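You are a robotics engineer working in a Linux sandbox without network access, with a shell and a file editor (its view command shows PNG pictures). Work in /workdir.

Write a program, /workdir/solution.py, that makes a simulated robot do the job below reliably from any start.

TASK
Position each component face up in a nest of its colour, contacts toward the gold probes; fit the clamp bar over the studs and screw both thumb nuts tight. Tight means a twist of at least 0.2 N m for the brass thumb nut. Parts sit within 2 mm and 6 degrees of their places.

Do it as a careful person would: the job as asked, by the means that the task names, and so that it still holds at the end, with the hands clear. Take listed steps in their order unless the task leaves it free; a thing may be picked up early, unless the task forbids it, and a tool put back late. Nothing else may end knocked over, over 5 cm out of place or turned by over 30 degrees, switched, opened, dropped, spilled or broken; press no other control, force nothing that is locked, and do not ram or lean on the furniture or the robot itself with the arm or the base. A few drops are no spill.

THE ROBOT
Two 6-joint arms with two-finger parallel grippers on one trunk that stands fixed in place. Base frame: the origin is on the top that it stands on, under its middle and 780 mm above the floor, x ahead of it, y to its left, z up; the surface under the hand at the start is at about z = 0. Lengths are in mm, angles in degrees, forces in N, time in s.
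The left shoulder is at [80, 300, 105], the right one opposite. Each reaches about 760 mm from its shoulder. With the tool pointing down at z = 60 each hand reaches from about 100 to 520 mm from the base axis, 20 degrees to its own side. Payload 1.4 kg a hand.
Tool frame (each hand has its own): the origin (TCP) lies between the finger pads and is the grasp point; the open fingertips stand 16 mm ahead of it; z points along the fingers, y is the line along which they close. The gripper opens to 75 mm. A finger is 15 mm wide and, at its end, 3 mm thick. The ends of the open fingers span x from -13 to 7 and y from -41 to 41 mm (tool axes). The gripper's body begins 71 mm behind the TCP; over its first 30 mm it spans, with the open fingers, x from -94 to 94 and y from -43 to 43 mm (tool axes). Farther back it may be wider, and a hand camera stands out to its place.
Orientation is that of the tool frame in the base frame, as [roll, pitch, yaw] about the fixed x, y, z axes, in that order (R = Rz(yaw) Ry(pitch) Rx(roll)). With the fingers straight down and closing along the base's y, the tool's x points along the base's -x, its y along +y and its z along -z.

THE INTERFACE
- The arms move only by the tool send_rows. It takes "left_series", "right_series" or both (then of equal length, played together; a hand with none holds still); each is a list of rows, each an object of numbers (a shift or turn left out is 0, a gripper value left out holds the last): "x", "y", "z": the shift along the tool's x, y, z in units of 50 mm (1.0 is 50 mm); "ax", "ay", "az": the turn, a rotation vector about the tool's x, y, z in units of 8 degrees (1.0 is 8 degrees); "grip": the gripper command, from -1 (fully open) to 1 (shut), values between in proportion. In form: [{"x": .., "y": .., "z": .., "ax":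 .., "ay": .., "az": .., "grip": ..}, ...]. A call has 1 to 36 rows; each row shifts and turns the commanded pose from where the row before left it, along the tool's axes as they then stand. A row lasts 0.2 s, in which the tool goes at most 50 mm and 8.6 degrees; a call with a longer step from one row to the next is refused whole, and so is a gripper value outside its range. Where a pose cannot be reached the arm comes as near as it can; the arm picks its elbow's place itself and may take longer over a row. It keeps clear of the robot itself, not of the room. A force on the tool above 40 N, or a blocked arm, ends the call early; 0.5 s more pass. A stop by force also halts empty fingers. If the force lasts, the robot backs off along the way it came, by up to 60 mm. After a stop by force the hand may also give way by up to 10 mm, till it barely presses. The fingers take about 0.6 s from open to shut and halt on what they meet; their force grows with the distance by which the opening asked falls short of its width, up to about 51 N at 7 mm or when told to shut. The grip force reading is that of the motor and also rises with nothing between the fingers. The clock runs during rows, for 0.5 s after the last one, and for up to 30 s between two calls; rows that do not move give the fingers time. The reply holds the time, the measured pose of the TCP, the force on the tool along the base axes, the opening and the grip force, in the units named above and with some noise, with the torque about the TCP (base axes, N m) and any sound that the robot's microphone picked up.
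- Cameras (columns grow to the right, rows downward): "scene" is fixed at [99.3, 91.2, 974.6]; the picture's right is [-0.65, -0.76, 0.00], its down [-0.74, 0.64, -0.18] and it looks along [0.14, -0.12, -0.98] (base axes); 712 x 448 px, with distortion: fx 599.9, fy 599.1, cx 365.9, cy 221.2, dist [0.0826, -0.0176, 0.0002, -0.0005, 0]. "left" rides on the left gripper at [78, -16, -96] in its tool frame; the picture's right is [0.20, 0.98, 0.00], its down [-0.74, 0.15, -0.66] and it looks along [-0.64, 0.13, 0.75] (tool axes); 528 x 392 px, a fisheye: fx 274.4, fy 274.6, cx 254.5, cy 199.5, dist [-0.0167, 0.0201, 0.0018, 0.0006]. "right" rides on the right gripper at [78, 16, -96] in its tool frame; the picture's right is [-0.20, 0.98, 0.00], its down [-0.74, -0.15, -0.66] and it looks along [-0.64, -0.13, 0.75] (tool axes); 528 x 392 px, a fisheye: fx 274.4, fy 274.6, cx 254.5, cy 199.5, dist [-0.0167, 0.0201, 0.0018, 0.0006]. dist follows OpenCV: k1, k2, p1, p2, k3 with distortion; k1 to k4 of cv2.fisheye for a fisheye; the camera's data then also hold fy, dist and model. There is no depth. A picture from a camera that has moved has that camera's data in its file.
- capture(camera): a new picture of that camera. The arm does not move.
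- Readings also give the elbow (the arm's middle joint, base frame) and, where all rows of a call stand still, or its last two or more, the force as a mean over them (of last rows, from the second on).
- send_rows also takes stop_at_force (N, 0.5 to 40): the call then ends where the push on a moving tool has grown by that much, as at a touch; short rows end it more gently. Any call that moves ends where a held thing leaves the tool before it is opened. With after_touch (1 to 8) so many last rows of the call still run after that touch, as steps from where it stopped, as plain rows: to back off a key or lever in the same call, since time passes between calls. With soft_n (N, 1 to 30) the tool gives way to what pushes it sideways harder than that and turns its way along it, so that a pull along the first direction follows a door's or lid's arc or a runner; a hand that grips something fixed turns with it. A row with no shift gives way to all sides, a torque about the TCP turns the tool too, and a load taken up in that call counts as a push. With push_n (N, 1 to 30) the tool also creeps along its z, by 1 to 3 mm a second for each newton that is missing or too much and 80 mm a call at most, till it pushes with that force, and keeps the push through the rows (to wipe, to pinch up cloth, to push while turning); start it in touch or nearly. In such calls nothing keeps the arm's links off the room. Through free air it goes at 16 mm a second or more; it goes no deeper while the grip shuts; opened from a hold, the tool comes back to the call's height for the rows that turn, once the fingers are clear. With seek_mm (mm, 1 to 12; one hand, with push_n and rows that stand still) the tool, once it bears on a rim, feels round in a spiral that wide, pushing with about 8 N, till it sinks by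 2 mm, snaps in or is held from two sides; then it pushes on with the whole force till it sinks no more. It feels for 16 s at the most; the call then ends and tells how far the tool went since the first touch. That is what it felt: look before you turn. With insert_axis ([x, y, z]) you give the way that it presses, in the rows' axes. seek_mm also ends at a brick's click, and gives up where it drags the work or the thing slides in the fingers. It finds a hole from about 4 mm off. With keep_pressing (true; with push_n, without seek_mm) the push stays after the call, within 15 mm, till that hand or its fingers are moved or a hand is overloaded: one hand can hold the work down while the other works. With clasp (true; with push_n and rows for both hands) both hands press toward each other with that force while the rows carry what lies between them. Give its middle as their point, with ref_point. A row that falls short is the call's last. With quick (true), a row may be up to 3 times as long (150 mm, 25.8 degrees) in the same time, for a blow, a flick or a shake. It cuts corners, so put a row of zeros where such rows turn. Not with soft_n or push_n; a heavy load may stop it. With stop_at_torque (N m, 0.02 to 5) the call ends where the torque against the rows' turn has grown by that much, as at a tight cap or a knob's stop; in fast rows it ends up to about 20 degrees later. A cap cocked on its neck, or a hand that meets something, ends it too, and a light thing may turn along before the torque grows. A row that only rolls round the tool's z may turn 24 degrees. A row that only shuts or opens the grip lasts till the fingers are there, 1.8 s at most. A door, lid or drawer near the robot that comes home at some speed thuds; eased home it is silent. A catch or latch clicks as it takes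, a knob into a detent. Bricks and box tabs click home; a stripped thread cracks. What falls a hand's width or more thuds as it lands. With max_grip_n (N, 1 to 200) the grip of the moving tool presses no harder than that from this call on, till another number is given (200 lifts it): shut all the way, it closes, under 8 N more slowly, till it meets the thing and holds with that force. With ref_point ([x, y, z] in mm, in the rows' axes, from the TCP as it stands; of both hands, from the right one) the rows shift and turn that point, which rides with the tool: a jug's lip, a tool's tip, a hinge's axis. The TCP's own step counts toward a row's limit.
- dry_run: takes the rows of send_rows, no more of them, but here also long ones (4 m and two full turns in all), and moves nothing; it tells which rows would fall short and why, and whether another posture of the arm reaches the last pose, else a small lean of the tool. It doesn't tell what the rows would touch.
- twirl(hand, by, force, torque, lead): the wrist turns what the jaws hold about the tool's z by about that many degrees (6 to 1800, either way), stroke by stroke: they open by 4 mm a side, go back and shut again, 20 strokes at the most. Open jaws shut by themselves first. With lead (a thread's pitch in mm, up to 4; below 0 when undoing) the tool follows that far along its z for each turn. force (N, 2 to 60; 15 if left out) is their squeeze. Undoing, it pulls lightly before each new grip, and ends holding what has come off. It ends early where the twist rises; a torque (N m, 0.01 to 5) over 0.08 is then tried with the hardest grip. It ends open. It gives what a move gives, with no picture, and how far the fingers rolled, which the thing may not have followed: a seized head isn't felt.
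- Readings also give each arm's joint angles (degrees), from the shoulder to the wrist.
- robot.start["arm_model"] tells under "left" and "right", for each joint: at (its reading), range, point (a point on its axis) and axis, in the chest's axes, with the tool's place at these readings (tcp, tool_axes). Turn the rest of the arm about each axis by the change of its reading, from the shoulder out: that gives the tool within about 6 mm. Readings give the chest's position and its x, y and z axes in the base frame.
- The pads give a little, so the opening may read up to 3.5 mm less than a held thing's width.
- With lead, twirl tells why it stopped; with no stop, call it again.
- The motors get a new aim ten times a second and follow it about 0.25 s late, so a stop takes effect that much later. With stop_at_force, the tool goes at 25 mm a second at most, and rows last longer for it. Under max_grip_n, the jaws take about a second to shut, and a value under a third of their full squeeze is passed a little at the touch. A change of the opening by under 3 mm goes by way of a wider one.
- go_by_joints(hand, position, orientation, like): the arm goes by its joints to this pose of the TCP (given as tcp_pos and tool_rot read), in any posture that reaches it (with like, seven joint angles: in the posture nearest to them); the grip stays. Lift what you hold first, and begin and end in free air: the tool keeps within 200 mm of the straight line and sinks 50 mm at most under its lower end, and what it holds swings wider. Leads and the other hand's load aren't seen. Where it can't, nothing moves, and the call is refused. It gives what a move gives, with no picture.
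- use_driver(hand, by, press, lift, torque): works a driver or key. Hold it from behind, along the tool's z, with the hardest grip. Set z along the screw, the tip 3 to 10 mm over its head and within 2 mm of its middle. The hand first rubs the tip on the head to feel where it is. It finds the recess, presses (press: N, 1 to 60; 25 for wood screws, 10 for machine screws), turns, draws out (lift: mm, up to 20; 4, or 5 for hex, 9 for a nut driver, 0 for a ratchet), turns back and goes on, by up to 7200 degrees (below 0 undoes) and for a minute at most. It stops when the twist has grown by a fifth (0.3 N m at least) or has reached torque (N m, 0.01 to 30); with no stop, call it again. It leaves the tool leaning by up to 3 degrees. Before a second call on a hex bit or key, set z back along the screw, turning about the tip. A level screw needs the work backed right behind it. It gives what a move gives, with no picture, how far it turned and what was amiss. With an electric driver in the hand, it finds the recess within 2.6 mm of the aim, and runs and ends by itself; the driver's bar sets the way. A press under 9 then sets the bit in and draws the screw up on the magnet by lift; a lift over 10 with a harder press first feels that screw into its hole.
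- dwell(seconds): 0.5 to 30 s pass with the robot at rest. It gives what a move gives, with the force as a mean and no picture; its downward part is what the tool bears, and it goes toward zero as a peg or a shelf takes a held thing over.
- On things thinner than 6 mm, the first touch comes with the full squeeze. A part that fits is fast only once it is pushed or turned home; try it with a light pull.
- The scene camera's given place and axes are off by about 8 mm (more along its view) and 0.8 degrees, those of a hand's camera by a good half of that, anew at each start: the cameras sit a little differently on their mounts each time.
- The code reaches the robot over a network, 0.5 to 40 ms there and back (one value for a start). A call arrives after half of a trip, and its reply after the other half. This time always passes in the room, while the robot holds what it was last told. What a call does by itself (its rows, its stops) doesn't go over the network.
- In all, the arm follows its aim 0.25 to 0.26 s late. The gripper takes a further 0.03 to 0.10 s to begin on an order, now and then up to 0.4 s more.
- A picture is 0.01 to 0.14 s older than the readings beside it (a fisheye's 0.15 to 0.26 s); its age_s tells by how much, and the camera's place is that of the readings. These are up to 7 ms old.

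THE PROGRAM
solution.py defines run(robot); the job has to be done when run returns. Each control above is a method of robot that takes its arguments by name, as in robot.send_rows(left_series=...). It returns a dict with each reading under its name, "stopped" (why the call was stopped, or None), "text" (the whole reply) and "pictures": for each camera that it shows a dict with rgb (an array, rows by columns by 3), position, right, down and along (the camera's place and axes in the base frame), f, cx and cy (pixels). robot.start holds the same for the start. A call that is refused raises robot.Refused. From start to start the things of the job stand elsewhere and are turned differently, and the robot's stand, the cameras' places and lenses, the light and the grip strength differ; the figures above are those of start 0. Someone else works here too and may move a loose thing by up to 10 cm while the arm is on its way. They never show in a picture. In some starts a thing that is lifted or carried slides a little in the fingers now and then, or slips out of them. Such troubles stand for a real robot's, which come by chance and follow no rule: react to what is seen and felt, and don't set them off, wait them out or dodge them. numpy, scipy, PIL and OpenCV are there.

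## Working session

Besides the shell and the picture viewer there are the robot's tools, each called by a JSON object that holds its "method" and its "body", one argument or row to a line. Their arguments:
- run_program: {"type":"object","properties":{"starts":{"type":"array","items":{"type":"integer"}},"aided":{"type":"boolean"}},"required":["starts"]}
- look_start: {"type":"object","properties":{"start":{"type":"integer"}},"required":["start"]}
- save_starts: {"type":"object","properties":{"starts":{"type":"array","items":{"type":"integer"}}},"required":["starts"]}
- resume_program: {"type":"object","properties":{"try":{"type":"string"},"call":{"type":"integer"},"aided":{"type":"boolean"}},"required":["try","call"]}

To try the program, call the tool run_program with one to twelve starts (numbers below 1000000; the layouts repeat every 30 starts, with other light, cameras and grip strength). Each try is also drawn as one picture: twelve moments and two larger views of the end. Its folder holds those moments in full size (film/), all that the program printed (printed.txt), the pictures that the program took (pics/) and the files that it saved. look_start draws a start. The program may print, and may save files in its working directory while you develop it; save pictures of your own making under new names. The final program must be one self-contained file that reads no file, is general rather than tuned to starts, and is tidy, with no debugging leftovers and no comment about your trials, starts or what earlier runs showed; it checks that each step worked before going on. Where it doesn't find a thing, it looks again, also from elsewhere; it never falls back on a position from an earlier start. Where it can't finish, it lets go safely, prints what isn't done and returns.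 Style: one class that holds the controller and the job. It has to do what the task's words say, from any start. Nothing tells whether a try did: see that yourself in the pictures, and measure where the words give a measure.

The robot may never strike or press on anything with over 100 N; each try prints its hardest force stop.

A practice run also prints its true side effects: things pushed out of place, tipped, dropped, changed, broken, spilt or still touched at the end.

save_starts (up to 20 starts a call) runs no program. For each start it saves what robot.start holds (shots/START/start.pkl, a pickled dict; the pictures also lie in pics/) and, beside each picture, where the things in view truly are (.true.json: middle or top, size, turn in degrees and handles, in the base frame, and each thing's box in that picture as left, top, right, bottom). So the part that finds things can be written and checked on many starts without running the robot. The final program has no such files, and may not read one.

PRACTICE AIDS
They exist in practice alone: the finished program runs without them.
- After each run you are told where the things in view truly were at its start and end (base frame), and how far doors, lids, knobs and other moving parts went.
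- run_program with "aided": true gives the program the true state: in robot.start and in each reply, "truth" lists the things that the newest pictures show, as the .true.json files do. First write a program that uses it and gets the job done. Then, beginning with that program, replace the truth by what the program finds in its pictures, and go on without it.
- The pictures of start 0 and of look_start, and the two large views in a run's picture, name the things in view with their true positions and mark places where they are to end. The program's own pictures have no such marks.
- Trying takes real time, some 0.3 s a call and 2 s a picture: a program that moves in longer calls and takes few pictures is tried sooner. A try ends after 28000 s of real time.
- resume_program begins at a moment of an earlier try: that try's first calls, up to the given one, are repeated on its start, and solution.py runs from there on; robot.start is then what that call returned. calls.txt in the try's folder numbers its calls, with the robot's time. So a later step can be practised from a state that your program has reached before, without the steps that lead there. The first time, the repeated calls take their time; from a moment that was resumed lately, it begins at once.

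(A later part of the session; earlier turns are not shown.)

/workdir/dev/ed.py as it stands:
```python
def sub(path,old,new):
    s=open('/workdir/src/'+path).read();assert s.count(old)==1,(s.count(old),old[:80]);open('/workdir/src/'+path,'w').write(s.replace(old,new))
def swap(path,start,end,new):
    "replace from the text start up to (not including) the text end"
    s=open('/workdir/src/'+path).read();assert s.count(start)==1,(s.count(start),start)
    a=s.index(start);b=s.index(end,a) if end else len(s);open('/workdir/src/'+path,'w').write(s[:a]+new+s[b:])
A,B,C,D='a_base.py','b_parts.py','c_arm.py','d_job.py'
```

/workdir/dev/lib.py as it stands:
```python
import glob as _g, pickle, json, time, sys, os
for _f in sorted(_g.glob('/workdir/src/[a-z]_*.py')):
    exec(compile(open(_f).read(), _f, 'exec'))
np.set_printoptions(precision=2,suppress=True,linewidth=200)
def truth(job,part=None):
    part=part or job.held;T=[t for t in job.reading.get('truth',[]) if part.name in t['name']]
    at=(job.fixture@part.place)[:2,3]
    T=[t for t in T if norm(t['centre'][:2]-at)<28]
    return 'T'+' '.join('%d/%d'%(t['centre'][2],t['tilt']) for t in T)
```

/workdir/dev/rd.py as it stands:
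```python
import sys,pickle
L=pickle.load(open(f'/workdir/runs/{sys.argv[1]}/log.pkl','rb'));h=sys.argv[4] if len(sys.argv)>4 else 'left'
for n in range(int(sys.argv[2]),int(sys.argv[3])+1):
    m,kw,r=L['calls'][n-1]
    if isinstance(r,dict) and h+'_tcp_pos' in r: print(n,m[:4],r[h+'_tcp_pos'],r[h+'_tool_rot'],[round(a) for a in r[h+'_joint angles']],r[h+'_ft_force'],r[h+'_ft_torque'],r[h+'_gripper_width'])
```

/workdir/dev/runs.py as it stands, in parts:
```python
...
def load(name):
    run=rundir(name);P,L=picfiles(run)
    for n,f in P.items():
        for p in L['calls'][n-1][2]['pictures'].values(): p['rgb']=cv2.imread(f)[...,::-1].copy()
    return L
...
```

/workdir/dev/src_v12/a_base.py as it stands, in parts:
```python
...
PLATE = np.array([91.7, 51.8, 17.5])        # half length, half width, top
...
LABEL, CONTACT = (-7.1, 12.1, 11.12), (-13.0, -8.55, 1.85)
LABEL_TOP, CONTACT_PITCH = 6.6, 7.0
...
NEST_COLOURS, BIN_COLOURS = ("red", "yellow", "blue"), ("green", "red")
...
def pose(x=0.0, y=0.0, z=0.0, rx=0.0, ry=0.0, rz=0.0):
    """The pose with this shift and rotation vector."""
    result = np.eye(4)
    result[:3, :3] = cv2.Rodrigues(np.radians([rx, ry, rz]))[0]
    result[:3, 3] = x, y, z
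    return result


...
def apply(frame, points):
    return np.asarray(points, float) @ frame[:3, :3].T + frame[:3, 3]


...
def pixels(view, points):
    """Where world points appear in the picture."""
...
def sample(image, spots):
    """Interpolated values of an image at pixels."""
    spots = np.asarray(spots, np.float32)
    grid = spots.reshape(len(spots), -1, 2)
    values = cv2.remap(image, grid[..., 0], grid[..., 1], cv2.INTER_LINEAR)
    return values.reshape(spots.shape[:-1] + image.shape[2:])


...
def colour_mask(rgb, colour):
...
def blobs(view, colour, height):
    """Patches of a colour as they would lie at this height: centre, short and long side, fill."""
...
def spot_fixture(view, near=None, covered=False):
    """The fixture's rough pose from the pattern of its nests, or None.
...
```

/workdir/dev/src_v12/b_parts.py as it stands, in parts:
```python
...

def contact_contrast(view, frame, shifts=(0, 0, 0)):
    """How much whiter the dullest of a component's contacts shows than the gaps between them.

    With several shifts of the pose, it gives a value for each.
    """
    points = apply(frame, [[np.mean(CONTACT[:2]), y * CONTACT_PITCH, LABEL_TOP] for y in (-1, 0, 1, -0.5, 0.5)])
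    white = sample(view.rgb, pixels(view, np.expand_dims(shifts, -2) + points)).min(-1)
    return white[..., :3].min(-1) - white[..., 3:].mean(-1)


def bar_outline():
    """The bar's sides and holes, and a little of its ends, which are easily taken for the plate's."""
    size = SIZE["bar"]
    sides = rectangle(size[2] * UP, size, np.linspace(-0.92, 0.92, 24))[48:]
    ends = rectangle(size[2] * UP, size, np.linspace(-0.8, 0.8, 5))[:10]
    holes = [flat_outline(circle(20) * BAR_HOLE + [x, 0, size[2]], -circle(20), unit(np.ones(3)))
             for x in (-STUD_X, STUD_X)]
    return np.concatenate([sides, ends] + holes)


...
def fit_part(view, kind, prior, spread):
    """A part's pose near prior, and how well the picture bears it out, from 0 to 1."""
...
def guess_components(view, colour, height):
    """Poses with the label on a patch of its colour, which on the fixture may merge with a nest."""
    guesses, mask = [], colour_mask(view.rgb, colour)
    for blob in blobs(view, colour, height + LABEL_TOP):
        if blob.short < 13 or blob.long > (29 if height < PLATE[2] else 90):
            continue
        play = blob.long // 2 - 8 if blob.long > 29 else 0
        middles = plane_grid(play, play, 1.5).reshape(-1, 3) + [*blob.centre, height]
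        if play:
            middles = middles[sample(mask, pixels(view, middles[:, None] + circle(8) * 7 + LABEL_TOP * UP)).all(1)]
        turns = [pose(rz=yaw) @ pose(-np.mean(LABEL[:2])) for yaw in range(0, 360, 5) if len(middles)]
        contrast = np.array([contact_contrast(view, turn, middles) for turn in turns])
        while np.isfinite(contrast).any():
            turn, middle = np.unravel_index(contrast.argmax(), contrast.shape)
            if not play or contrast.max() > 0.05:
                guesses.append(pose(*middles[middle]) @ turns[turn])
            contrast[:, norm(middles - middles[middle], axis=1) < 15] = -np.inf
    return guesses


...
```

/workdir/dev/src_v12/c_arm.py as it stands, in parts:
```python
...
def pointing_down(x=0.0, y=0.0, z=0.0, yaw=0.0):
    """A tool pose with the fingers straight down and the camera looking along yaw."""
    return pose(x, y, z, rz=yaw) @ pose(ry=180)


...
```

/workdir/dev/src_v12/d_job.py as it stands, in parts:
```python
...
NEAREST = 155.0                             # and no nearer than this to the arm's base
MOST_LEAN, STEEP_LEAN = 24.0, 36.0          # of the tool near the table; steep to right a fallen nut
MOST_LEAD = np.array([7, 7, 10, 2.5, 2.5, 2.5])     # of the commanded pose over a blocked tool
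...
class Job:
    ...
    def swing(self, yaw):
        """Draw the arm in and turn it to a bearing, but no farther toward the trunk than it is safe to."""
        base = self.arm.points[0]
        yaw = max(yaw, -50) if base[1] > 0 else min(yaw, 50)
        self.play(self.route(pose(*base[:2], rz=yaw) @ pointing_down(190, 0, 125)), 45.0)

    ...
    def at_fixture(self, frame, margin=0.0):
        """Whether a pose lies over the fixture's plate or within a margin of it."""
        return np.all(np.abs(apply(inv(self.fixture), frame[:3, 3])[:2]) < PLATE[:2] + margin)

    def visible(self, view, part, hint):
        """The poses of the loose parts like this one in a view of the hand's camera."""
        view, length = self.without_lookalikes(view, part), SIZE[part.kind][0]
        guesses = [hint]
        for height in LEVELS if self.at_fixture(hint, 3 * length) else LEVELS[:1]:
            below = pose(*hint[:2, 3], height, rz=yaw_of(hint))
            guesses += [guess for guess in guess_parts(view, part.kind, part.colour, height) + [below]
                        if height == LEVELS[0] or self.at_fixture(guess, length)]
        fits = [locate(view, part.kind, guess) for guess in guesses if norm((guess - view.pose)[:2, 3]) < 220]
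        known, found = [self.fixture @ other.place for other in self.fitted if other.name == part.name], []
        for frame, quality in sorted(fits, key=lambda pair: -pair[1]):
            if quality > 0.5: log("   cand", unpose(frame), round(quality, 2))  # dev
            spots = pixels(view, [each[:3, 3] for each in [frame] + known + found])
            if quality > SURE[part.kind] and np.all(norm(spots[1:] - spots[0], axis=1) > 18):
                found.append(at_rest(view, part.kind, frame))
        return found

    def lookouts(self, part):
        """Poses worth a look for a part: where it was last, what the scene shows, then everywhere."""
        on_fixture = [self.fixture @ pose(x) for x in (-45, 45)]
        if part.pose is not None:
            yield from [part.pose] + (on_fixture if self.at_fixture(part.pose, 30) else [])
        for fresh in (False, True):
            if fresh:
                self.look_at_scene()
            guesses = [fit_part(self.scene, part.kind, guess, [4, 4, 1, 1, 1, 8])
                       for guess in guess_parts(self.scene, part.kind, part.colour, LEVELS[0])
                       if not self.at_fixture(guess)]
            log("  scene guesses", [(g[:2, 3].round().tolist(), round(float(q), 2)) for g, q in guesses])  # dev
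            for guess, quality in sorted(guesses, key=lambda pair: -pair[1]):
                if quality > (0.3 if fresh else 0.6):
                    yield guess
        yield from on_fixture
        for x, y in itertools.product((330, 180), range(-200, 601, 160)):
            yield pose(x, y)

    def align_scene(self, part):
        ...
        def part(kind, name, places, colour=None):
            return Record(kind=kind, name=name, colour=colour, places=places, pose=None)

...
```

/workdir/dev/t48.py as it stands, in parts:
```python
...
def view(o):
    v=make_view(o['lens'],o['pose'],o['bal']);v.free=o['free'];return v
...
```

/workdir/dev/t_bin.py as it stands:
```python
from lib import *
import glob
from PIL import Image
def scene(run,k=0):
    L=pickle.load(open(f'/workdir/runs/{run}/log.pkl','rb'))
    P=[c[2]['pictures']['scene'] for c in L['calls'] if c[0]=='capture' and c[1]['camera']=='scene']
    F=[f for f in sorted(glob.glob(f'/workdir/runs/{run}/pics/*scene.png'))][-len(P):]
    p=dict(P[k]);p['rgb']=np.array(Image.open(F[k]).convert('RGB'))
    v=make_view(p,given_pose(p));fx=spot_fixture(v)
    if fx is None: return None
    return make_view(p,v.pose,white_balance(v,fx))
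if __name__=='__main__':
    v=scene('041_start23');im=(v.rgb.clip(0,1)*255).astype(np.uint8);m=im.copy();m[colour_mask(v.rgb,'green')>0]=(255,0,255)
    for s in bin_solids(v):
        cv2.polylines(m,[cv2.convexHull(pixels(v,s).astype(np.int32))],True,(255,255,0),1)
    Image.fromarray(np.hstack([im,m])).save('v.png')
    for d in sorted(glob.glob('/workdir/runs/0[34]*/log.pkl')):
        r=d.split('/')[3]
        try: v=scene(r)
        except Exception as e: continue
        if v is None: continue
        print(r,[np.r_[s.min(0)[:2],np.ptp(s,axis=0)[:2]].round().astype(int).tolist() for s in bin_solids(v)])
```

View /workdir/dev/v.png

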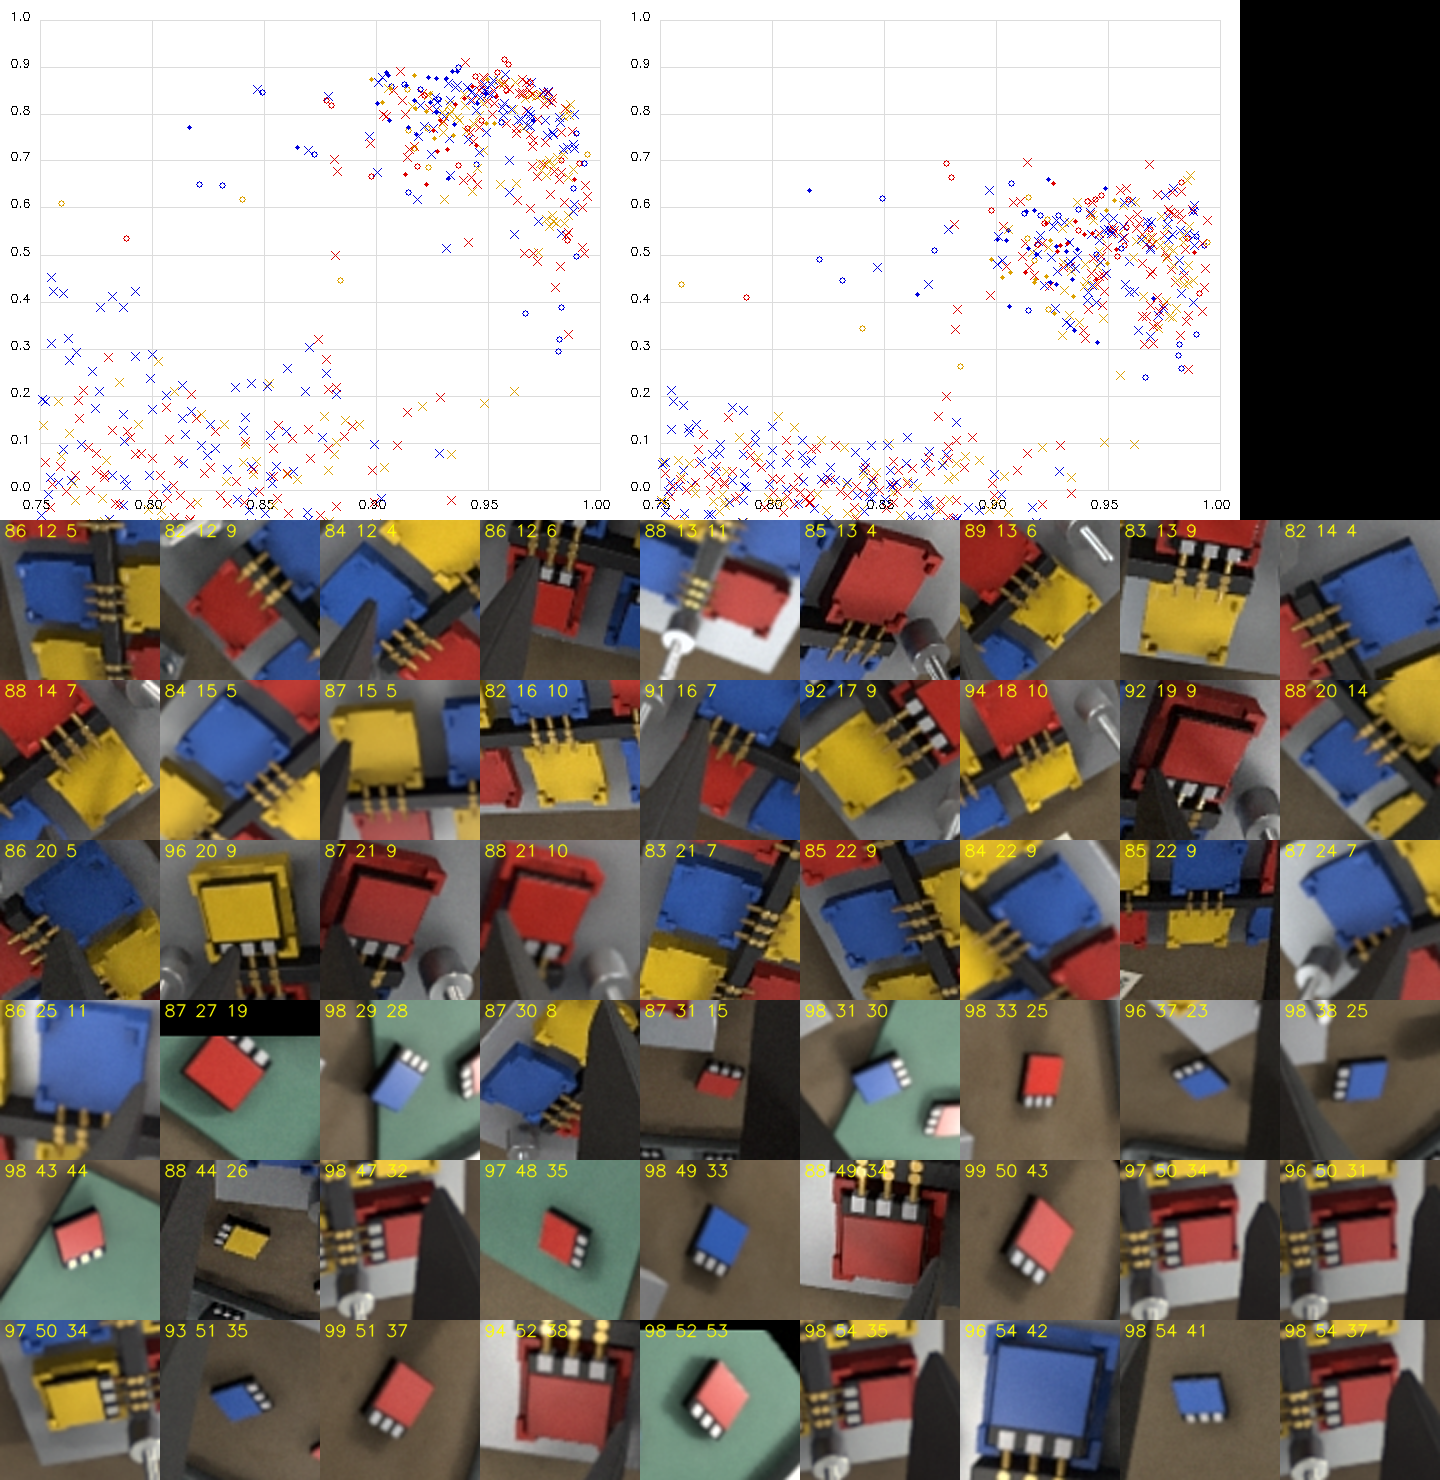

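```bash
cd /workdir; python3 - <<'E'
import pickle,glob,json
import numpy as np
L=pickle.load(open('runs/046_start54/log.pkl','rb'))
for t in L['start']['truth']:
    if 'tuft' not in t['name'] : print({k:v for k,v in t.items() if k in('name','centre','top','size')})
E
python3 dev/rd.py 046_start54 722 735; W=150 dev/lg 046_start54 700 760 "settle\|SYNC" | head -40
```

```text
{'name': 'test fixture', 'centre': [185.0, 36.0, 28.0], 'size': [184.0, 104.0, 57.0]}
{'name': 'red component', 'centre': [321.0, 84.0, 3.0], 'size': [24.0, 26.0, 6.0]}
{'name': 'blue component', 'centre': [164.0, 132.0, 3.0], 'size': [24.0, 26.0, 6.0]}
{'name': 'yellow component', 'centre': [425.0, 200.0, 3.0], 'size': [24.0, 26.0, 6.0]}
{'name': 'blue component', 'centre': [214.0, 314.0, 7.0], 'size': [24.0, 26.0, 6.0]}
{'name': 'yellow component', 'centre': [188.0, 379.0, 3.0], 'size': [24.0, 26.0, 6.0]}
{'name': 'red component', 'centre': [220.0, 248.0, 7.0], 'size': [24.0, 26.0, 6.0]}
{'name': 'clamp bar', 'centre': [340.0, 248.0, 9.0], 'size': [176.0, 40.0, 10.0]}
{'name': 'brass thumb nut', 'centre': [277.0, 234.0, 13.0], 'size': [26.0, 26.0, 17.0]}
{'name': 'brass thumb nut', 'centre': [280.0, 180.0, 13.0], 'size': [26.0, 26.0, 17.0]}
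{'name': 'finished component', 'centre': [394.0, -307.0, 27.0], 'size': [24.0, 26.0, 6.0]}
{'name': 'finished component', 'centre': [394.0, -274.0, 27.0], 'size': [24.0, 26.0, 6.0]}
{'name': 'finished component', 'centre': [394.0, -340.0, 27.0], 'size': [24.0, 26.0, 6.0]}
{'name': 'finished component', 'centre': [351.0, -308.0, 27.0], 'size': [24.0, 26.0, 6.0]}
{'name': 'finished component', 'centre': [351.0, -275.0, 27.0], 'size': [24.0, 26.0, 6.0]}
{'name': 'ink pad', 'centre': [460.0, 295.0, 8.0], 'size': [110.0, 144.0, 16.0]}
723 send [188.2, 131.8, 126.8] [-179.3, 0.6, 129.5] [52, -4, 0, 108, 75, 89, 1] [0.1, -0.1, 0.4] [0.0, -0.01, 0.0] 75.0
724 send [113.1, 468.1, 127.9] [-179.4, 0.7, -105.5] [-73, -12, 0, 114, 77, 89, 1] [1.1, 0.2, 0.3] [0.04, 0.02, 0.01] 75.0
725 send [113.0, 468.1, 127.8] [-179.4, 0.7, -105.4] [-73, -12, 0, 114, 77, 89, 1] [0.9, 0.6, 0.6] [0.0, 0.05, 0.02] 75.0
726 send [113.0, 468.1, 127.8] [-179.4, 0.7, -105.4] [-73, -12, 0, 114, 77, 89, 1] [0.2, 0.4, 0.5] [-0.02, -0.01, 0.0] 75.0
727 dwel [113.0, 468.1, 127.8] [-179.4, 0.7, -105.4] [-73, -12, 0, 114, 77, 89, 1] [0.3, 0.8, 0.5] [0.0, 0.0, -0.01] 75.0
729 go_b [113.0, 468.1, 127.8] [-179.4, 0.7, -105.4] [-73, -12, 0, 115, 77, 89, 1] [0.2, 0.2, -0.2] [0.01, 0.0, -0.02] 75.0
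730 send [113.1, 468.2, 127.7] [-179.4, 0.7, -105.4] [-73, -12, 0, 115, 77, 89, 1] [-0.2, 0.2, 0.7] [0.02, -0.01, 0.0] 75.0
731 dwel [112.9, 468.1, 127.8] [-179.4, 0.7, -105.4] [-73, -12, 0, 115, 77, 89, 1] [0.6, 0.9, -0.3] [-0.03, -0.02, -0.03] 75.0
733 go_b [113.4, 467.9, 127.8] [-179.4, 0.7, -105.5] [-73, -12, 0, 115, 77, 89, 1] [0.6, 1.9, 1.0] [-0.01, -0.01, -0.05] 75.0
734 send [112.9, 468.0, 127.7] [-179.4, 0.7, -105.4] [-73, -12, 0, 115, 77, 89, 1] [0.1, 0.2, -0.3] [0.01, 0.04, 0.0] 75.0
735 send [112.9, 467.9, 127.7] [-179.4, 0.7, -105.4] [-73, -12, 0, 115, 77, 89, 1] [0.1, -0.3, 1.1] [-0.01, 0.01, -0.02] 75.0
[704 877]   lookout [180. 280.   0.] left
[707 881]   lookout [180. 440.   0.] left
[710 884]   lookout [180. 600.   0.] left
[710 884] TROUBLE seating a yellow component it was not found
[713 886] scene [176.    50.2    0.     0.     0.    -6.52]
[713 886] bins [(array([224., 375.]), array([379., 478.])), (array([223., 505.]), array([386., 607.]))]
[713 886] FIT yellow component
[713 886]   scene guesses [([586.0, 215.0], 0.87)]
[714 886] scene [175.82  49.99   0.     0.     0.    -6.19]
[714 886] bins [(array([224., 375.]), array([379., 478.])), (array([222., 505.]), array([386., 607.]))]
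[714 886]   scene guesses [([586.0, 214.0], 0.86)]
[718 893]   lookout [132.36  55.62   0.  ] left
[722 897]   lookout [222.04  48.04   0.  ] left
[722 897]    cand [217.65  26.13  25.11  -3.26  -1.77 -95.6 ] 0.97
[722 897]    cand [217.24  26.69  25.89  -3.32  -1.   -95.55] 0.97
[722 897]    cand [216.76  27.39  26.87  -3.27  -0.32 -95.42] 0.97
[722 897]    cand [178.77  70.57  25.4   -4.16 -17.31  92.54] 0.64
[728 909]   lookout [ 330. -200.    0.] right
[732 913]   lookout [330. -40.   0.] right
[739 924]   lookout [330. 120.   0.] left
[742 927]   lookout [330. 280.   0.] left
[745 931]   lookout [330. 440.   0.] left
[748 933]   lookout [330. 600.   0.] left
[754 943]   lookout [ 180. -200.    0.] right
[758 946]   lookout [180. -40.   0.] right
```

```bash
cd /workdir; grep -n TROUBLE runs/046_start4[79]/out.txt runs/046_start51/out.txt; ls shots | tr '\n' ' '
```

```text
runs/046_start47/out.txt:110:[169 177] TROUBLE seating a blue component it is not in the fingers
runs/046_start47/out.txt:220:[334 344] TROUBLE seating a yellow component it is no longer where it was seen
runs/046_start47/out.txt:421:[554 628] TROUBLE seating a red component it does not go into its place
runs/046_start49/out.txt:75:[122 134] TROUBLE seating a blue component it is no longer where it was seen
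runs/046_start49/out.txt:248:[347 366] TROUBLE seating a yellow component it does not go into its place
runs/046_start49/out.txt:403:[571 624] TROUBLE fitting the clamp bar there is no room to put it down
runs/046_start51/out.txt:459:[632 649] TROUBLE fitting the clamp bar there is no room to put it down
runs/046_start51/out.txt:483:[673 719] TROUBLE fitting the clamp bar it is not in the fingers
runs/046_start51/out.txt:620:[933 1059] TROUBLE tightening a thumb nut the hand did not get to it
0 1 10 11 12 13 14 15 16 17 18 19 2 3 4 5 6 7 8 9 
```

```bash
cd /workdir; W=170 dev/lg 046_start47 395 560 "settle\|SYNC\|fixture\|in hand" | head -120; W=170 dev/lg 046_start47 140 175 "SYNC"
```

```text
[402 430]     at [-1.66  0.26  3.34] [-0.5, -0.8, 4.7] T33/2
[402 430]   JIGGLE
[405 437]    wide 0.83 0.84
[405 437]     at [-1.11 -1.11  3.39] [-0.1, 0.7, 3.3] T33/2
[405 437]   JIGGLE
[408 444]     at [-1.9  -0.06  3.21] [-0.6, 0.7, 5.1] T33/2
[408 444]   AIM 0.8
[412 449]     felt [2.75 3.15 3.21] [0.3, -0.8, 4.8] T33/1
[412 449]     held [-1.85 -0.44 -0.26]
[423 463]     at [-0.74  1.11  3.02] [0.3, -0.9, 5.0] T32/1
[423 463]   JIGGLE
[426 470]     at [-2.36  2.46  3.18] [-0.5, 1.3, 2.3] T33/2
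[426 470]   JIGGLE
[429 476]    wide 0.82 0.83
[429 476]     at [-0.12 -0.56  0.79] [-1.9, 1.5, 2.0] T30/2
[436 486]    wide 0.81 0.81
[436 486]   touch [-0.25 -0.54] 6.46 1 [-0.6, -3.2, 5.1] T29/0
[440 490]    wide 0.81 0.81
[440 490]   check yellow component [-0.02 -0.57  0.1  -1.48 -1.57 -0.84] 0.93 T29/0
[440 490] CHECKPOINT s440
[440 490] FIT red component
[440 490]   scene guesses [([753.0, -25.0], 0.89), ([748.0, 45.0], 0.9), ([747.0, 73.0], 0.88), ([749.0, 178.0], 0.97), ([214.0, 97.0], 0.76)]
[444 498]   lookout [214.48  96.8    2.2 ] left
[444 498]    cand [ 218.56   93.28    3.2     4.43   23.9  -160.74] 0.95
[446 498]   plan [('l', 180, 0, 0, 0, 0, 20, 0.03, (25, 0.14), 3, 20), ('l', 0, 0, 0, 0, 0, 21, 0.07, (23, 0.1), 7, 15), ('l', 90, -23, 0, 0, 0, 41, 0.03, (36, 0.0), None
[447 498]   chosen ('l', 180, 0, 0, 0, 0, 20, 0.03, (25, 0.14), 3, 20)
[451 503]   pick 1 [ 218.36   95.39    2.14    6.13   23.72 -161.64] 0.95
[454 506]   pick 1 [ 217.22   95.06    1.12    5.63   22.8  -162.28] 0.95
[457 508]   pick 1 [ 217.26   94.98    1.24    5.7    22.94 -162.04] 0.95
[462 514]   width 23.7 21.3
[466 522]   AIM 0
[470 528]     felt [5.16 1.66 2.61] [0.9, -2.2, 3.9] T33/14
[470 528]     held [1.61 0.44 1.14]
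[481 538]     at [-0.86 -1.07  3.17] [0.3, -0.8, 4.6] T33/14
[481 538]   JIGGLE
[484 543]    wide 0.84 0.84
[484 543]     at [ 0.07 -1.22  3.12] [-1.0, 2.2, 3.5] T33/13
[484 543]   JIGGLE
[487 548]     at [ 0.37 -0.54  3.24] [-0.4, 0.7, 1.7] T33/14
[487 548]   AIM 0
[491 552]    wide 0.84 0.83
[491 552]     felt [3.97 2.95 3.13] [-0.1, -0.8, 2.6] T33/14
[491 552]     held [1.51 0.63 1.06]
[502 563]    wide 0.82 0.83
[502 563]     at [ 0.57 -1.61  3.16] [1.8, -2.0, 4.6] T33/14
[502 563]   JIGGLE
[505 568]     at [ 0.96 -0.75  3.33] [0.3, 1.6, 3.0] T33/14
[505 568]   JIGGLE
[508 572]    wide 0.84 0.84
[508 572]     at [ 0.77 -0.57  3.35] [-0.4, 1.5, 2.8] T33/14
[508 572]   AIM 0.8
[512 576]    wide 0.84 0.83
[512 576]     felt [-0.49  1.21  3.23] [0.8, -1.4, 2.9] T33/14
[516 582]    wide 0.82 0.82
[516 582]     felt [6.2  2.48 3.15] [0.7, -1.1, 4.2] T33/14
[516 582]     held [1.8  0.56 1.02]
[527 593]    wide 0.84 0.84
[527 593]     at [-0.51 -1.1   3.13] [0.5, -1.8, 3.5] T33/14
[527 593]   JIGGLE
[530 597]     at [ 1.04 -0.69  3.29] [-1.1, 1.8, 0.1] T33/13
[530 597]   JIGGLE
[533 602]    wide 0.79 0.78
[533 602]     at [-0.59  1.3   3.26] [-1.3, 1.0, 1.5] T33/14
[533 602]   AIM -0.8
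[537 608]    wide 0.81 0.79
[537 608]     felt [5.15 2.98 3.2 ] [-1.2, 0.1, 2.8] T33/14
[537 608]     held [1.81 0.62 1.02]
[548 619]     at [-2.72 -1.77  6.08] [0.4, -2.4, 4.7] T36/13
[548 619]   JIGGLE
[551 623]     at [ 0.6  -0.24  3.29] [-0.7, 1.6, 1.0] T33/14
[551 623]   JIGGLE
[554 628]    wide 0.82 0.82
[554 628]     at [0.71 1.83 3.42] [-1.2, 2.3, 1.1] T33/14
[554 628] TROUBLE seating a red component it does not go into its place
[558 640] scene [271.83 -67.58   0.     0.     0.    86.98]
[558 640] bins [(array([289., 297.]), array([444., 402.])), (array([287., 429.]), array([448., 529.]))]
[560 641]   spot [235. 135.   0.   0.   0.  90.]
[140 147]   plan [('l', 90, -23, 0, 0, 0, 26, 0.56, (-6, 0.0), None, -75), ('l', 90, -15, 0, 0, 0, 32, 0.9, (-14, 0.0), None, -123), ('l', 0, 0, 0, 0, 0, 25, 1.48, (-23, 
[140 147]   plan [('l', 90, -23, 0, 7, 0, 25, 0.27, (0, 0.0), None, -38), ('l', 270, 23, -18, -7, 0, 6, 0.0, (8, 0.0), None, -38), ('l', 90, -23, 18, 0, -13, 26, 0.23, (2
[141 147]    dry  mm and 0.0 degrees; no clear posture reaches the last pose from here; it does with the tool turned by [-14.0, 1.0, -6.0] degrees about the base axes)
[142 147]    dry 0, 11, 12, 13, 14, 15 (row 9: the arm would meet the robot's body; short by 72.0 mm and 2.0 degrees; another posture of the arm reaches the last pose)
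[143 147]    dry w 3, 4, 5, 6, 7, 8, 9 (row 3: the arm would meet the robot's body; short by 48.0 mm and 0.0 degrees; another posture of the arm reaches the last pose)
[144 147]    dry mm and 0.0 degrees; no clear posture reaches the last pose from here; it does with the tool turned by [-11.0, 10.0, -3.0] degrees about the base axes)
[145 147]    dry mm and 0.0 degrees; no clear posture reaches the last pose from here; it does with the tool turned by [-11.0, 10.0, -3.0] degrees about the base axes)
[146 147]    dry ould fall short: row 8 (row 8: the arm would meet the robot's body; short by 4.0 mm and 0.0 degrees; another posture of the arm reaches the last pose)
[147 147]    dry  mm and 0.0 degrees; no clear posture reaches the last pose from here; it does with the tool turned by [-14.0, 1.0, -6.0] degrees about the base axes)
[148 147]    dry  mm and 0.0 degrees; no clear posture reaches the last pose from here; it does with the tool turned by [-14.0, 1.0, -6.0] degrees about the base axes)
[149 147]    dry  mm and 0.0 degrees; no clear posture reaches the last pose from here; it does with the tool turned by [-9.0, 11.0, -3.0] degrees about the base axes)
[150 147]    dry 0, 11, 12, 13, 14, 15 (row 9: the arm would meet the robot's body; short by 65.0 mm and 0.0 degrees; another posture of the arm reaches the last pose)
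[151 147]    dry  mm and 0.0 degrees; no clear posture reaches the last pose from here; it does with the tool turned by [-14.0, 1.0, -6.0] degrees about the base axes)
[152 147]    dry mm and 0.0 degrees; no clear posture reaches the last pose from here; it does with the tool turned by [-11.0, 10.0, -3.0] degrees about the base axes)
[153 147]   chosen ('l', 270, 23, -33, -7, 0, 23, 0.25, (0, 0.0), None, -99)
[157 163]   pick 1 [242.35 341.53  -6.55  -0.05   4.22 -92.02] 0.96
[160 166]   pick 1 [242.46 338.19  -7.48   0.33  -0.87 -91.65] 0.95
[163 168]   pick 1 [242.99 336.89  -7.48   0.1   -0.13 -91.76] 0.96
[164 169]    settle [ 1.55  2.11  0.21 -0.11  0.19 -0.06]
[165 170]    settle [ 0.22  1.36  1.18 -0.17  0.2  -0.15]
[166 171]    settle [ 0.96 -0.13  0.52 -0.09  0.    0.14]
[168 175]   width 0.0 40.6
[169 177] TROUBLE seating a blue component it is not in the fingers
[174 186] scene [268.97 -69.76   0.     0.     0.    91.35]
[174 186] bins [(array([288., 298.]), array([444., 401.])), (array([286., 429.]), array([448., 529.]))]
[174 186] FIT blue component
```

```bash
cd /workdir; W=170 dev/lg 046_start49 215 420 "settle\|SYNC\|fixture\|in hand" | head -120; python3 dev/rd.py 046_start54 726 735 right
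```

```text
[224 239]     at [-0.8  -0.72  0.8 ] [1.6, -1.4, 4.7] T30/2
[232 248]   touch [-1.61  0.76] 6.46 0 [1.5, -1.4, 6.1] T29/0
[236 252]   check blue component [-0.13 -0.26 -0.6   0.12 -0.7   0.26] 0.97 T29/0
[236 252] CHECKPOINT s236
[236 252] FIT yellow component
[236 252]   scene guesses [([653.0, 265.0], 0.88), ([226.0, 261.0], 0.85), ([214.0, 360.0], 0.84)]
[240 256]   lookout [226.12 261.07   2.03] left
[240 256]    cand [226.64 261.75   4.67  -2.19   1.41 -95.39] 0.99
[240 256]    cand [226.64 261.75   4.68  -2.19   1.42 -95.38] 0.99
[240 256]    cand [226.64 261.75   4.68  -2.19   1.43 -95.38] 0.99
[240 256]    cand [220.09 361.22   2.76   1.6   -1.25  97.7 ] 0.99
[242 256]   plan [('l', 0, 0, 0, 0, 0, 28, 0.05, (42, 0.13), 20, 38), ('l', 180, 0, 0, 0, 0, 27, 0.08, (52, 0.37), 20, 33), ('l', 90, 0, 0, 0, 0, 30, 0.07, (47, 0.27), No
[243 256]   chosen ('l', 0, 0, 0, 0, 0, 28, 0.05, (42, 0.13), 20, 38)
[247 262]   pick 1 [228.02 260.3    3.27  -1.36   0.07 -95.46] 1.0
[250 264]   pick 1 [228.27 259.73   3.04  -0.89  -0.37 -95.37] 0.99
[253 266]   pick 1 [228.33 260.4    2.99  -0.82  -0.8  -95.58] 0.98
[255 269]   width 23.3 20.6
[259 274]   AIM 0
[263 278]     felt [3.82 1.97 3.91] [0.8, -1.0, 5.6] T32/1
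[263 278]     held [-2.11  0.08  0.8 ]
[274 287]     at [-0.42 -0.47  2.23] [2.4, -1.6, 6.2] T31/1
[274 287]   JIGGLE
[277 292]     at [-1.37  0.22  2.23] [0.4, 0.3, 4.6] T31/1
[277 292]   JIGGLE
[280 296]     at [-1.52  0.19  2.21] [0.6, -1.0, 5.2] T31/2
[280 296]   AIM 0
[284 300]     felt [4.36 2.72 3.14] [1.7, -0.8, 4.5] T32/1
[284 300]     held [-2.14  0.04  0.74]
[295 309]     at [-0.13 -0.73  2.22] [-0.3, -0.6, 5.3] T31/1
[295 309]   JIGGLE
[298 314]     at [-1.39  0.07  2.3 ] [-0.3, -0.3, 4.2] T31/2
[298 314]   JIGGLE
[301 318]     at [-1.25  0.11  2.22] [1.1, -0.7, 4.4] T31/2
[301 318]   AIM 0.8
[305 322]     felt [5.78 2.75 2.99] [0.1, -1.8, 4.5] T32/1
[305 322]     held [-1.86 -0.07  0.53]
[316 331]     at [-0.32 -0.95  2.43] [0.6, -0.4, 3.1] T31/1
[316 331]   JIGGLE
[319 336]     at [-1.13 -0.27  2.41] [1.0, -0.6, 5.8] T31/2
[319 336]   JIGGLE
[322 340]     at [-1.81  0.07  2.4 ] [0.5, -0.3, 5.8] T31/2
[322 340]   AIM -0.8
[326 344]     felt [7.39 1.99 3.24] [-0.2, 0.5, 2.4] T32/1
[330 347]     felt [5.86 3.61 3.18] [-0.6, -0.9, 2.6] T32/1
[330 347]     held [-1.75 -0.06  0.51]
[341 356]     at [-1.25 -0.87  2.56] [1.0, -1.1, 3.7] T32/1
[341 356]   JIGGLE
[344 361]     at [-1.51 -0.37  2.51] [0.5, -0.2, 4.3] T32/1
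[344 361]   JIGGLE
[347 366]     at [-1.31 -0.27  2.45] [-0.2, 0.0, 3.7] T31/1
[347 366] TROUBLE seating a yellow component it does not go into its place
[351 373] scene [231.41  70.3    0.     0.     0.    44.07]
[351 373] bins [(array([282., 416.]), array([440., 521.])), (array([280., 549.]), array([441., 649.]))]
[352 373]   spot [340.  15.   0.  -0.  -0. -90.]
[356 382]   blocked 0.0
[357 384]   lower [ 0.42  0.1  13.54] [0.2, -0.5, 0.5]
[358 385]   lower [ 0.7  -0.19  4.75] [1.1, -1.9, 6.1]
[360 387] FIT yellow component
[364 392]   lookout [340.68  14.74   4.76] left
[364 392]    cand [341.26  15.08   1.18  -2.08  -1.2  -90.14] 0.99
[364 392]    cand [341.3   15.04   1.08  -2.09  -1.26 -90.15] 0.99
[364 392]    cand [341.3   15.04   1.08  -2.09  -1.26 -90.15] 0.99
[365 392]   plan [('r', 180, 0, 0, 0, 0, 15, 0.01, (23, 0.02), 12, 34), ('l', 0, 0, 0, 0, 0, 19, 0.0, (34, 0.01), None, 20), ('l', 90, 0, 0, 0, 0, 20, 0.01, (34, 0.07), N
[365 392]   chosen ('r', 180, 0, 0, 0, 0, 15, 0.01, (23, 0.02), 12, 34)
[393 428] mount [ 76.38  15.12 -97.84 -29.62 -36.2   96.98] 0.9461538461538461
[393 428]  cal [-2.65  7.14  3.22  1.23 -0.32  3.57] 0.9214659685863874 176
[393 428]  cal [-5.23 12.32  2.89  1.48 -0.14  3.54] 1.0 168
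[393 428]  cal [-4.98  6.34  2.21  0.53 -0.05  3.59] 0.985 197
[393 428]  cal [-5.41 10.68  2.22  0.68 -0.32  3.4 ] 0.9213483146067416 164
[393 428]  cal [-7.    9.44  2.72  1.38  0.12  3.81] 0.9454545454545454 208
[393 428]  cal [-3.55  9.88  3.73  1.44 -0.35  3.59] 0.9674418604651163 208
[393 428]  cal [-7.   16.72  2.59  1.63  0.41  3.84] 0.9109947643979057 174
[393 428]  cal [-4.29 11.72  3.25  1.98  0.42  3.62] 0.9435897435897436 184
[393 428] errors right 8 [ 2.78  3.46  0.46 -0.06 -0.06 -0.02 -0.41 -1.19  0.7  -0.54  1.36  3.06 -0.    0.09  0.13  0.11  0.29 -0.01  0.08  0.55  0.78 -0.08 -0.17 -0.01]
[393 428] CHECKPOINT cal
[398 437]   pick 6 [340.97  13.51  -1.18  -0.05   1.81 -89.85] 0.95
[401 440]   pick 1 [340.7   13.8   -2.06  -0.27   0.02 -89.84] 0.95
[404 442]   pick 1 [340.54  14.88  -2.86   0.15   0.03 -90.32] 0.95
[409 448]   width 23.3 21.1
[413 453]   AIM 0
[417 457]     felt [1.53 3.13 2.07] [0.2, 1.8, 4.0] T32/0
[417 457]     held [ 1.66  0.37 -0.79]
726 send [323.1, -216.9, 93.6] [178.5, 2.4, -156.5] [18, 9, 0, 102, 67, 88, -6] [-1.5, -0.9, -0.2] [0.03, 0.03, 0.0] 75.0
727 dwel [323.2, -216.9, 93.6] [178.5, 2.4, -156.5] [18, 9, 0, 102, 67, 88, -6] [-1.5, -0.1, 0.1] [-0.01, 0.04, 0.03] 75.0
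729 go_b [323.2, -217.0, 93.8] [178.5, 2.4, -156.5] [17, 9, 0, 102, 67, 88, -6] [0.4, 0.2, -0.4] [0.0, 0.0, -0.03] 75.0
730 send [317.7, -157.1, 111.0] [-171.0, -11.7, -147.9] [34, 26, 0, 80, 86, 99, 2] [0.4, -33.2, -2.4] [2.03, 0.1, -2.75] 75.1
731 dwel [317.6, -157.1, 111.1] [-171.0, -11.7, -147.9] [34, 26, 0, 80, 86, 99, 2] [0.5, -34.4, -2.7] [2.04, 0.15, -2.72] 75.1
733 go_b [313.3, -165.3, 114.8] [-169.2, -13.7, -148.7] [34, 26, 0, 80, 88, 100, 2] [-1.2, -3.0, 0.2] [0.07, 0.03, -0.18] 75.0
734 send [239.0, -212.8, 128.3] [179.2, 2.1, -146.2] [27, -8, 0, 111, 75, 89, -7] [0.3, 0.8, 0.3] [-0.03, -0.05, -0.04] 75.0
735 send [122.5, -502.9, 128.3] [178.8, 2.5, 108.6] [-73, -6, 0, 109, 74, 89, -2] [0.7, 1.4, 0.1] [0.0, 0.0, 0.03] 75.0
```

```bash
cd /workdir/dev; python3 - <<'E'
from ed import *
swap(B,"def contact_contrast(","def bar_outline",'''def contact_colours(view, frame, shifts=(0, 0, 0)):
    """The colours of a component's contacts and of the gaps between them, for each shift of its pose."""
    points = apply(frame, [[np.mean(CONTACT[:2]), y * CONTACT_PITCH, LABEL_TOP] for y in (-1, 0, 1, -0.5, 0.5)])
    return np.split(sample(view.rgb, pixels(view, np.expand_dims(shifts, -2) + points)), [3], -2)


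def contact_contrast(view, frame, shifts=(0, 0, 0)):
    """How much whiter the dullest of a component's contacts shows than the gaps between them."""
    contacts, gaps = contact_colours(view, frame, shifts)
    return contacts.min((-1, -2)) - gaps.min(-1).mean(-1)


def white_on_black(view, frame):
    """Whether a component's contacts show plainly, unlike the gold probes over an empty nest."""
    contacts, gaps = contact_colours(view, frame)
    return contacts.min() - gaps.max(-1).mean() > 0.18


''')
sub(B,'''        if blob.short < 13 or blob.long > (29 if height < PLATE[2] else 90):
            continue
        play = blob.long // 2 - 8 if blob.long > 29 else 0
''','''        if blob.short < 13 or blob.long > (90 if raised else 36):
            continue
        play = blob.long // 2 - 8 if raised and blob.long > 29 else 0
''')
sub(B,"    guesses, mask = [], colour_mask(view.rgb, colour)\n","    guesses, mask, raised = [], colour_mask(view.rgb, colour), height > PLATE[2]\n")
sub(D,'''            spots = pixels(view, [each[:3, 3] for each in [frame] + known + found])
''','''            if part.kind == "component" and self.at_fixture(frame, 13) and not white_on_black(view, frame):
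                continue
            spots = pixels(view, [each[:3, 3] for each in [frame] + known + found])
''')
sub(D,'''        for x, y in itertools.product((330, 180), range(-200, 601, 160)):
            yield pose(x, y)
''','''        for arm, yaw in itertools.product(self.arms, range(-50, 51, 25)):
            yield pose(*arm.points[0, :2], rz=yaw) @ pose(DRAWN_IN + 20, z=100)
''')
sub(D,"pointing_down(190, 0, 125)","pointing_down(DRAWN_IN, 0, 125)")
sub(D,"MOST_LEAN, STEEP_LEAN =","DRAWN_IN = 190.0                            # this near to its base, an arm swings clear of everything\nMOST_LEAN, STEEP_LEAN =")
sub(D,"view.pose)[:2, 3]) < 220]","view.pose)[:2, 3]) < 300]")
sub(D,"what the scene shows, then everywhere.","what the scene shows, then all around.")
E
cat > t_g.py <<'E'
from t_bin import *
for d in sorted(glob.glob('/workdir/runs/0[34]*/log.pkl')):
    r=d.split('/')[3]
    if r[:3] in ('035','038','043','044','045','032','033'): continue
    try: v=scene(r)
    except Exception as e: continue
    if v is None: continue
    T=[t for t in pickle.load(open(d,'rb'))['start'].get('truth',[]) if t['centre'][2]<20]
    o=[]
    for c in NEST_COLOURS:
        B=blobs(v,c,8.6);G=[fit_part(v,'component',g,[4,4,1,1,1,8]) for g in guess_components(v,c,2.0) if norm(g[:2,3]-[80,300])<520 or norm(g[:2,3]-[80,-300])<520]
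        used=[]
        for t in T:
            if t['name']==c+' component':
                b=min(B,key=lambda b:norm(b.centre-t['centre'][:2]));k=min(range(len(G)),key=lambda k:norm(G[k][0][:2,3]-t['centre'][:2]));used.append(k)
                o.append('%d/%d:%d%s'%(b.short,b.long,100*G[k][1],'!!' if norm(G[k][0][:2,3]-t['centre'][:2])>45 else ''))
        fx=spot_fixture(v)
        o+=['(%s %d %d %d)'%(c[0],*g[:2,3],100*q) for k,(g,q) in enumerate(G) if k not in used and not np.all(np.abs(apply(inv(fx),g[:3,3])[:2])<PLATE[:2])]
    print(r,*o)
E
OMP_NUM_THREADS=1 python3 t_g.py
```

```text
030_start0 22/25:88 23/28:82 23/27:88 24/28:87 22/25:74 23/26:83
030_start1 23/28:94 21/25:94 22/23:96 22/25:94 23/27:87 21/27:88
030_start4 22/23:92 24/29:90 22/26:92 20/21:93 23/25:87 23/27:87
030_start7 22/26:91 23/24:93 23/28:92 19/25:89 22/24:88 22/25:88
030_start8 23/23:60 22/26:68 18/20:79 20/23:81 25/26:51 21/23:56
030_start9 23/26:85 23/25:78 22/23:89 22/24:85 22/26:84 22/25:73
031_start1 23/28:94 21/25:94 22/23:96 22/25:94 23/27:87 21/27:88
031_start10 22/25:60 24/29:72 19/25:80 11/12:80!! (y 596 343 89) 22/23:69 22/28:54
031_start3 20/26:83 22/25:77 22/26:85 23/26:87 21/25:58 23/26:76
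031_start5 23/24:74 24/27:76 21/25:86 23/28:87 24/26:70 22/25:83
031_start6 22/26:76 22/26:82 21/25:78 23/27:85 22/25:81 22/26:82
031_start7 22/26:91 23/24:93 23/28:91 19/25:89 22/24:88 22/25:88
034_start32 22/26:83 22/25:88 22/27:90 23/27:91 22/27:77 22/28:80
034_start34 24/25:81 24/29:80 23/29:87 24/26:88 22/25:72 23/27:80
034_start38 23/24:91 22/25:92 19/23:94 21/24:94 22/26:91 21/25:93
034_start39 24/25:84 22/25:83 20/24:91 20/25:89 21/24:70 22/26:75
034_start45 22/26:79 20/24:85 22/22:87 20/26:88 22/26:87 21/24:87
034_start48 21/25:92 23/28:84 23/23:92 20/25:87 23/24:74 23/26:85
037_start33 22/26:87 20/26:90 17/22:89 22/28:94 20/26:85 21/26:85
037_start37 24/26:67 22/25:83 21/26:82 22/24:82 22/25:63 22/26:80
037_start42 21/27:88 23/26:73 21/25:88 19/27:87 22/26:76 22/28:58
037_start64 23/26:65 23/28:66 21/29:79 23/24:82 23/23:69 23/26:60
039_start30 22/25:68 23/27:72 23/28:80 22/29:84 21/26:64 24/27:74
039_start31 24/28:78 20/25:90 23/23:88 24/26:88 21/25:85 24/24:73
039_start35 22/25:65 23/29:68 20/24:85 24/26:80 23/26:75 21/25:61
039_start36 23/26:82 20/24:79 23/27:87 24/32:94 21/26:72 23/25:66
039_start40 21/23:76 24/29:70 19/19:85 11/14:85!! (y 597 343 84) 22/26:58 23/26:62
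039_start94 23/26:84 23/27:76 23/28:86 24/25:89 24/27:67 22/27:77
041_start20 23/29:89 22/27:90 22/24:94 20/23:93 21/25:86 21/24:88
041_start21 19/25:71 21/25:81 21/26:81 24/27:88 23/25:79 21/24:85
041_start23 23/27:76 21/25:80 20/23:84 17/21:86 20/25:79 22/25:78
041_start24 24/28:74 23/26:77 21/27:80 22/28:81 23/25:74 22/26:67
046_start41 23/28:64 25/27:73 17/21:86 19/23:86 23/26:72 21/23:72
046_start43 22/23:63 23/28:61 19/23:81 21/22:80 23/24:58 15/22:57
046_start44 22/25:69 22/26:60 22/22:81 22/22:84 21/25:63 23/26:72
046_start46 23/27:69 23/27:73 23/23:85 22/23:85 21/24:75 21/25:69
046_start47 23/28:83 22/26:83 20/22:92 20/23:91 21/26:78 24/26:86
046_start49 19/27:68 23/24:56 21/22:84 22/22:82 21/24:64 25/26:55
046_start51 20/25:92 22/25:90 20/28:93 21/26:94 22/27:84 19/24:93
046_start53 21/28:91 22/24:93 21/25:94 21/23:95 21/26:94 22/23:86
046_start54 24/28:70 22/26:82 23/28:86 18/26:81 (y 585 214 86) 22/24:74 21/25:79 (b 586 264 89)
046_start62 21/25:91 23/25:95 23/24:95 21/25:93 23/26:81 22/29:92
```

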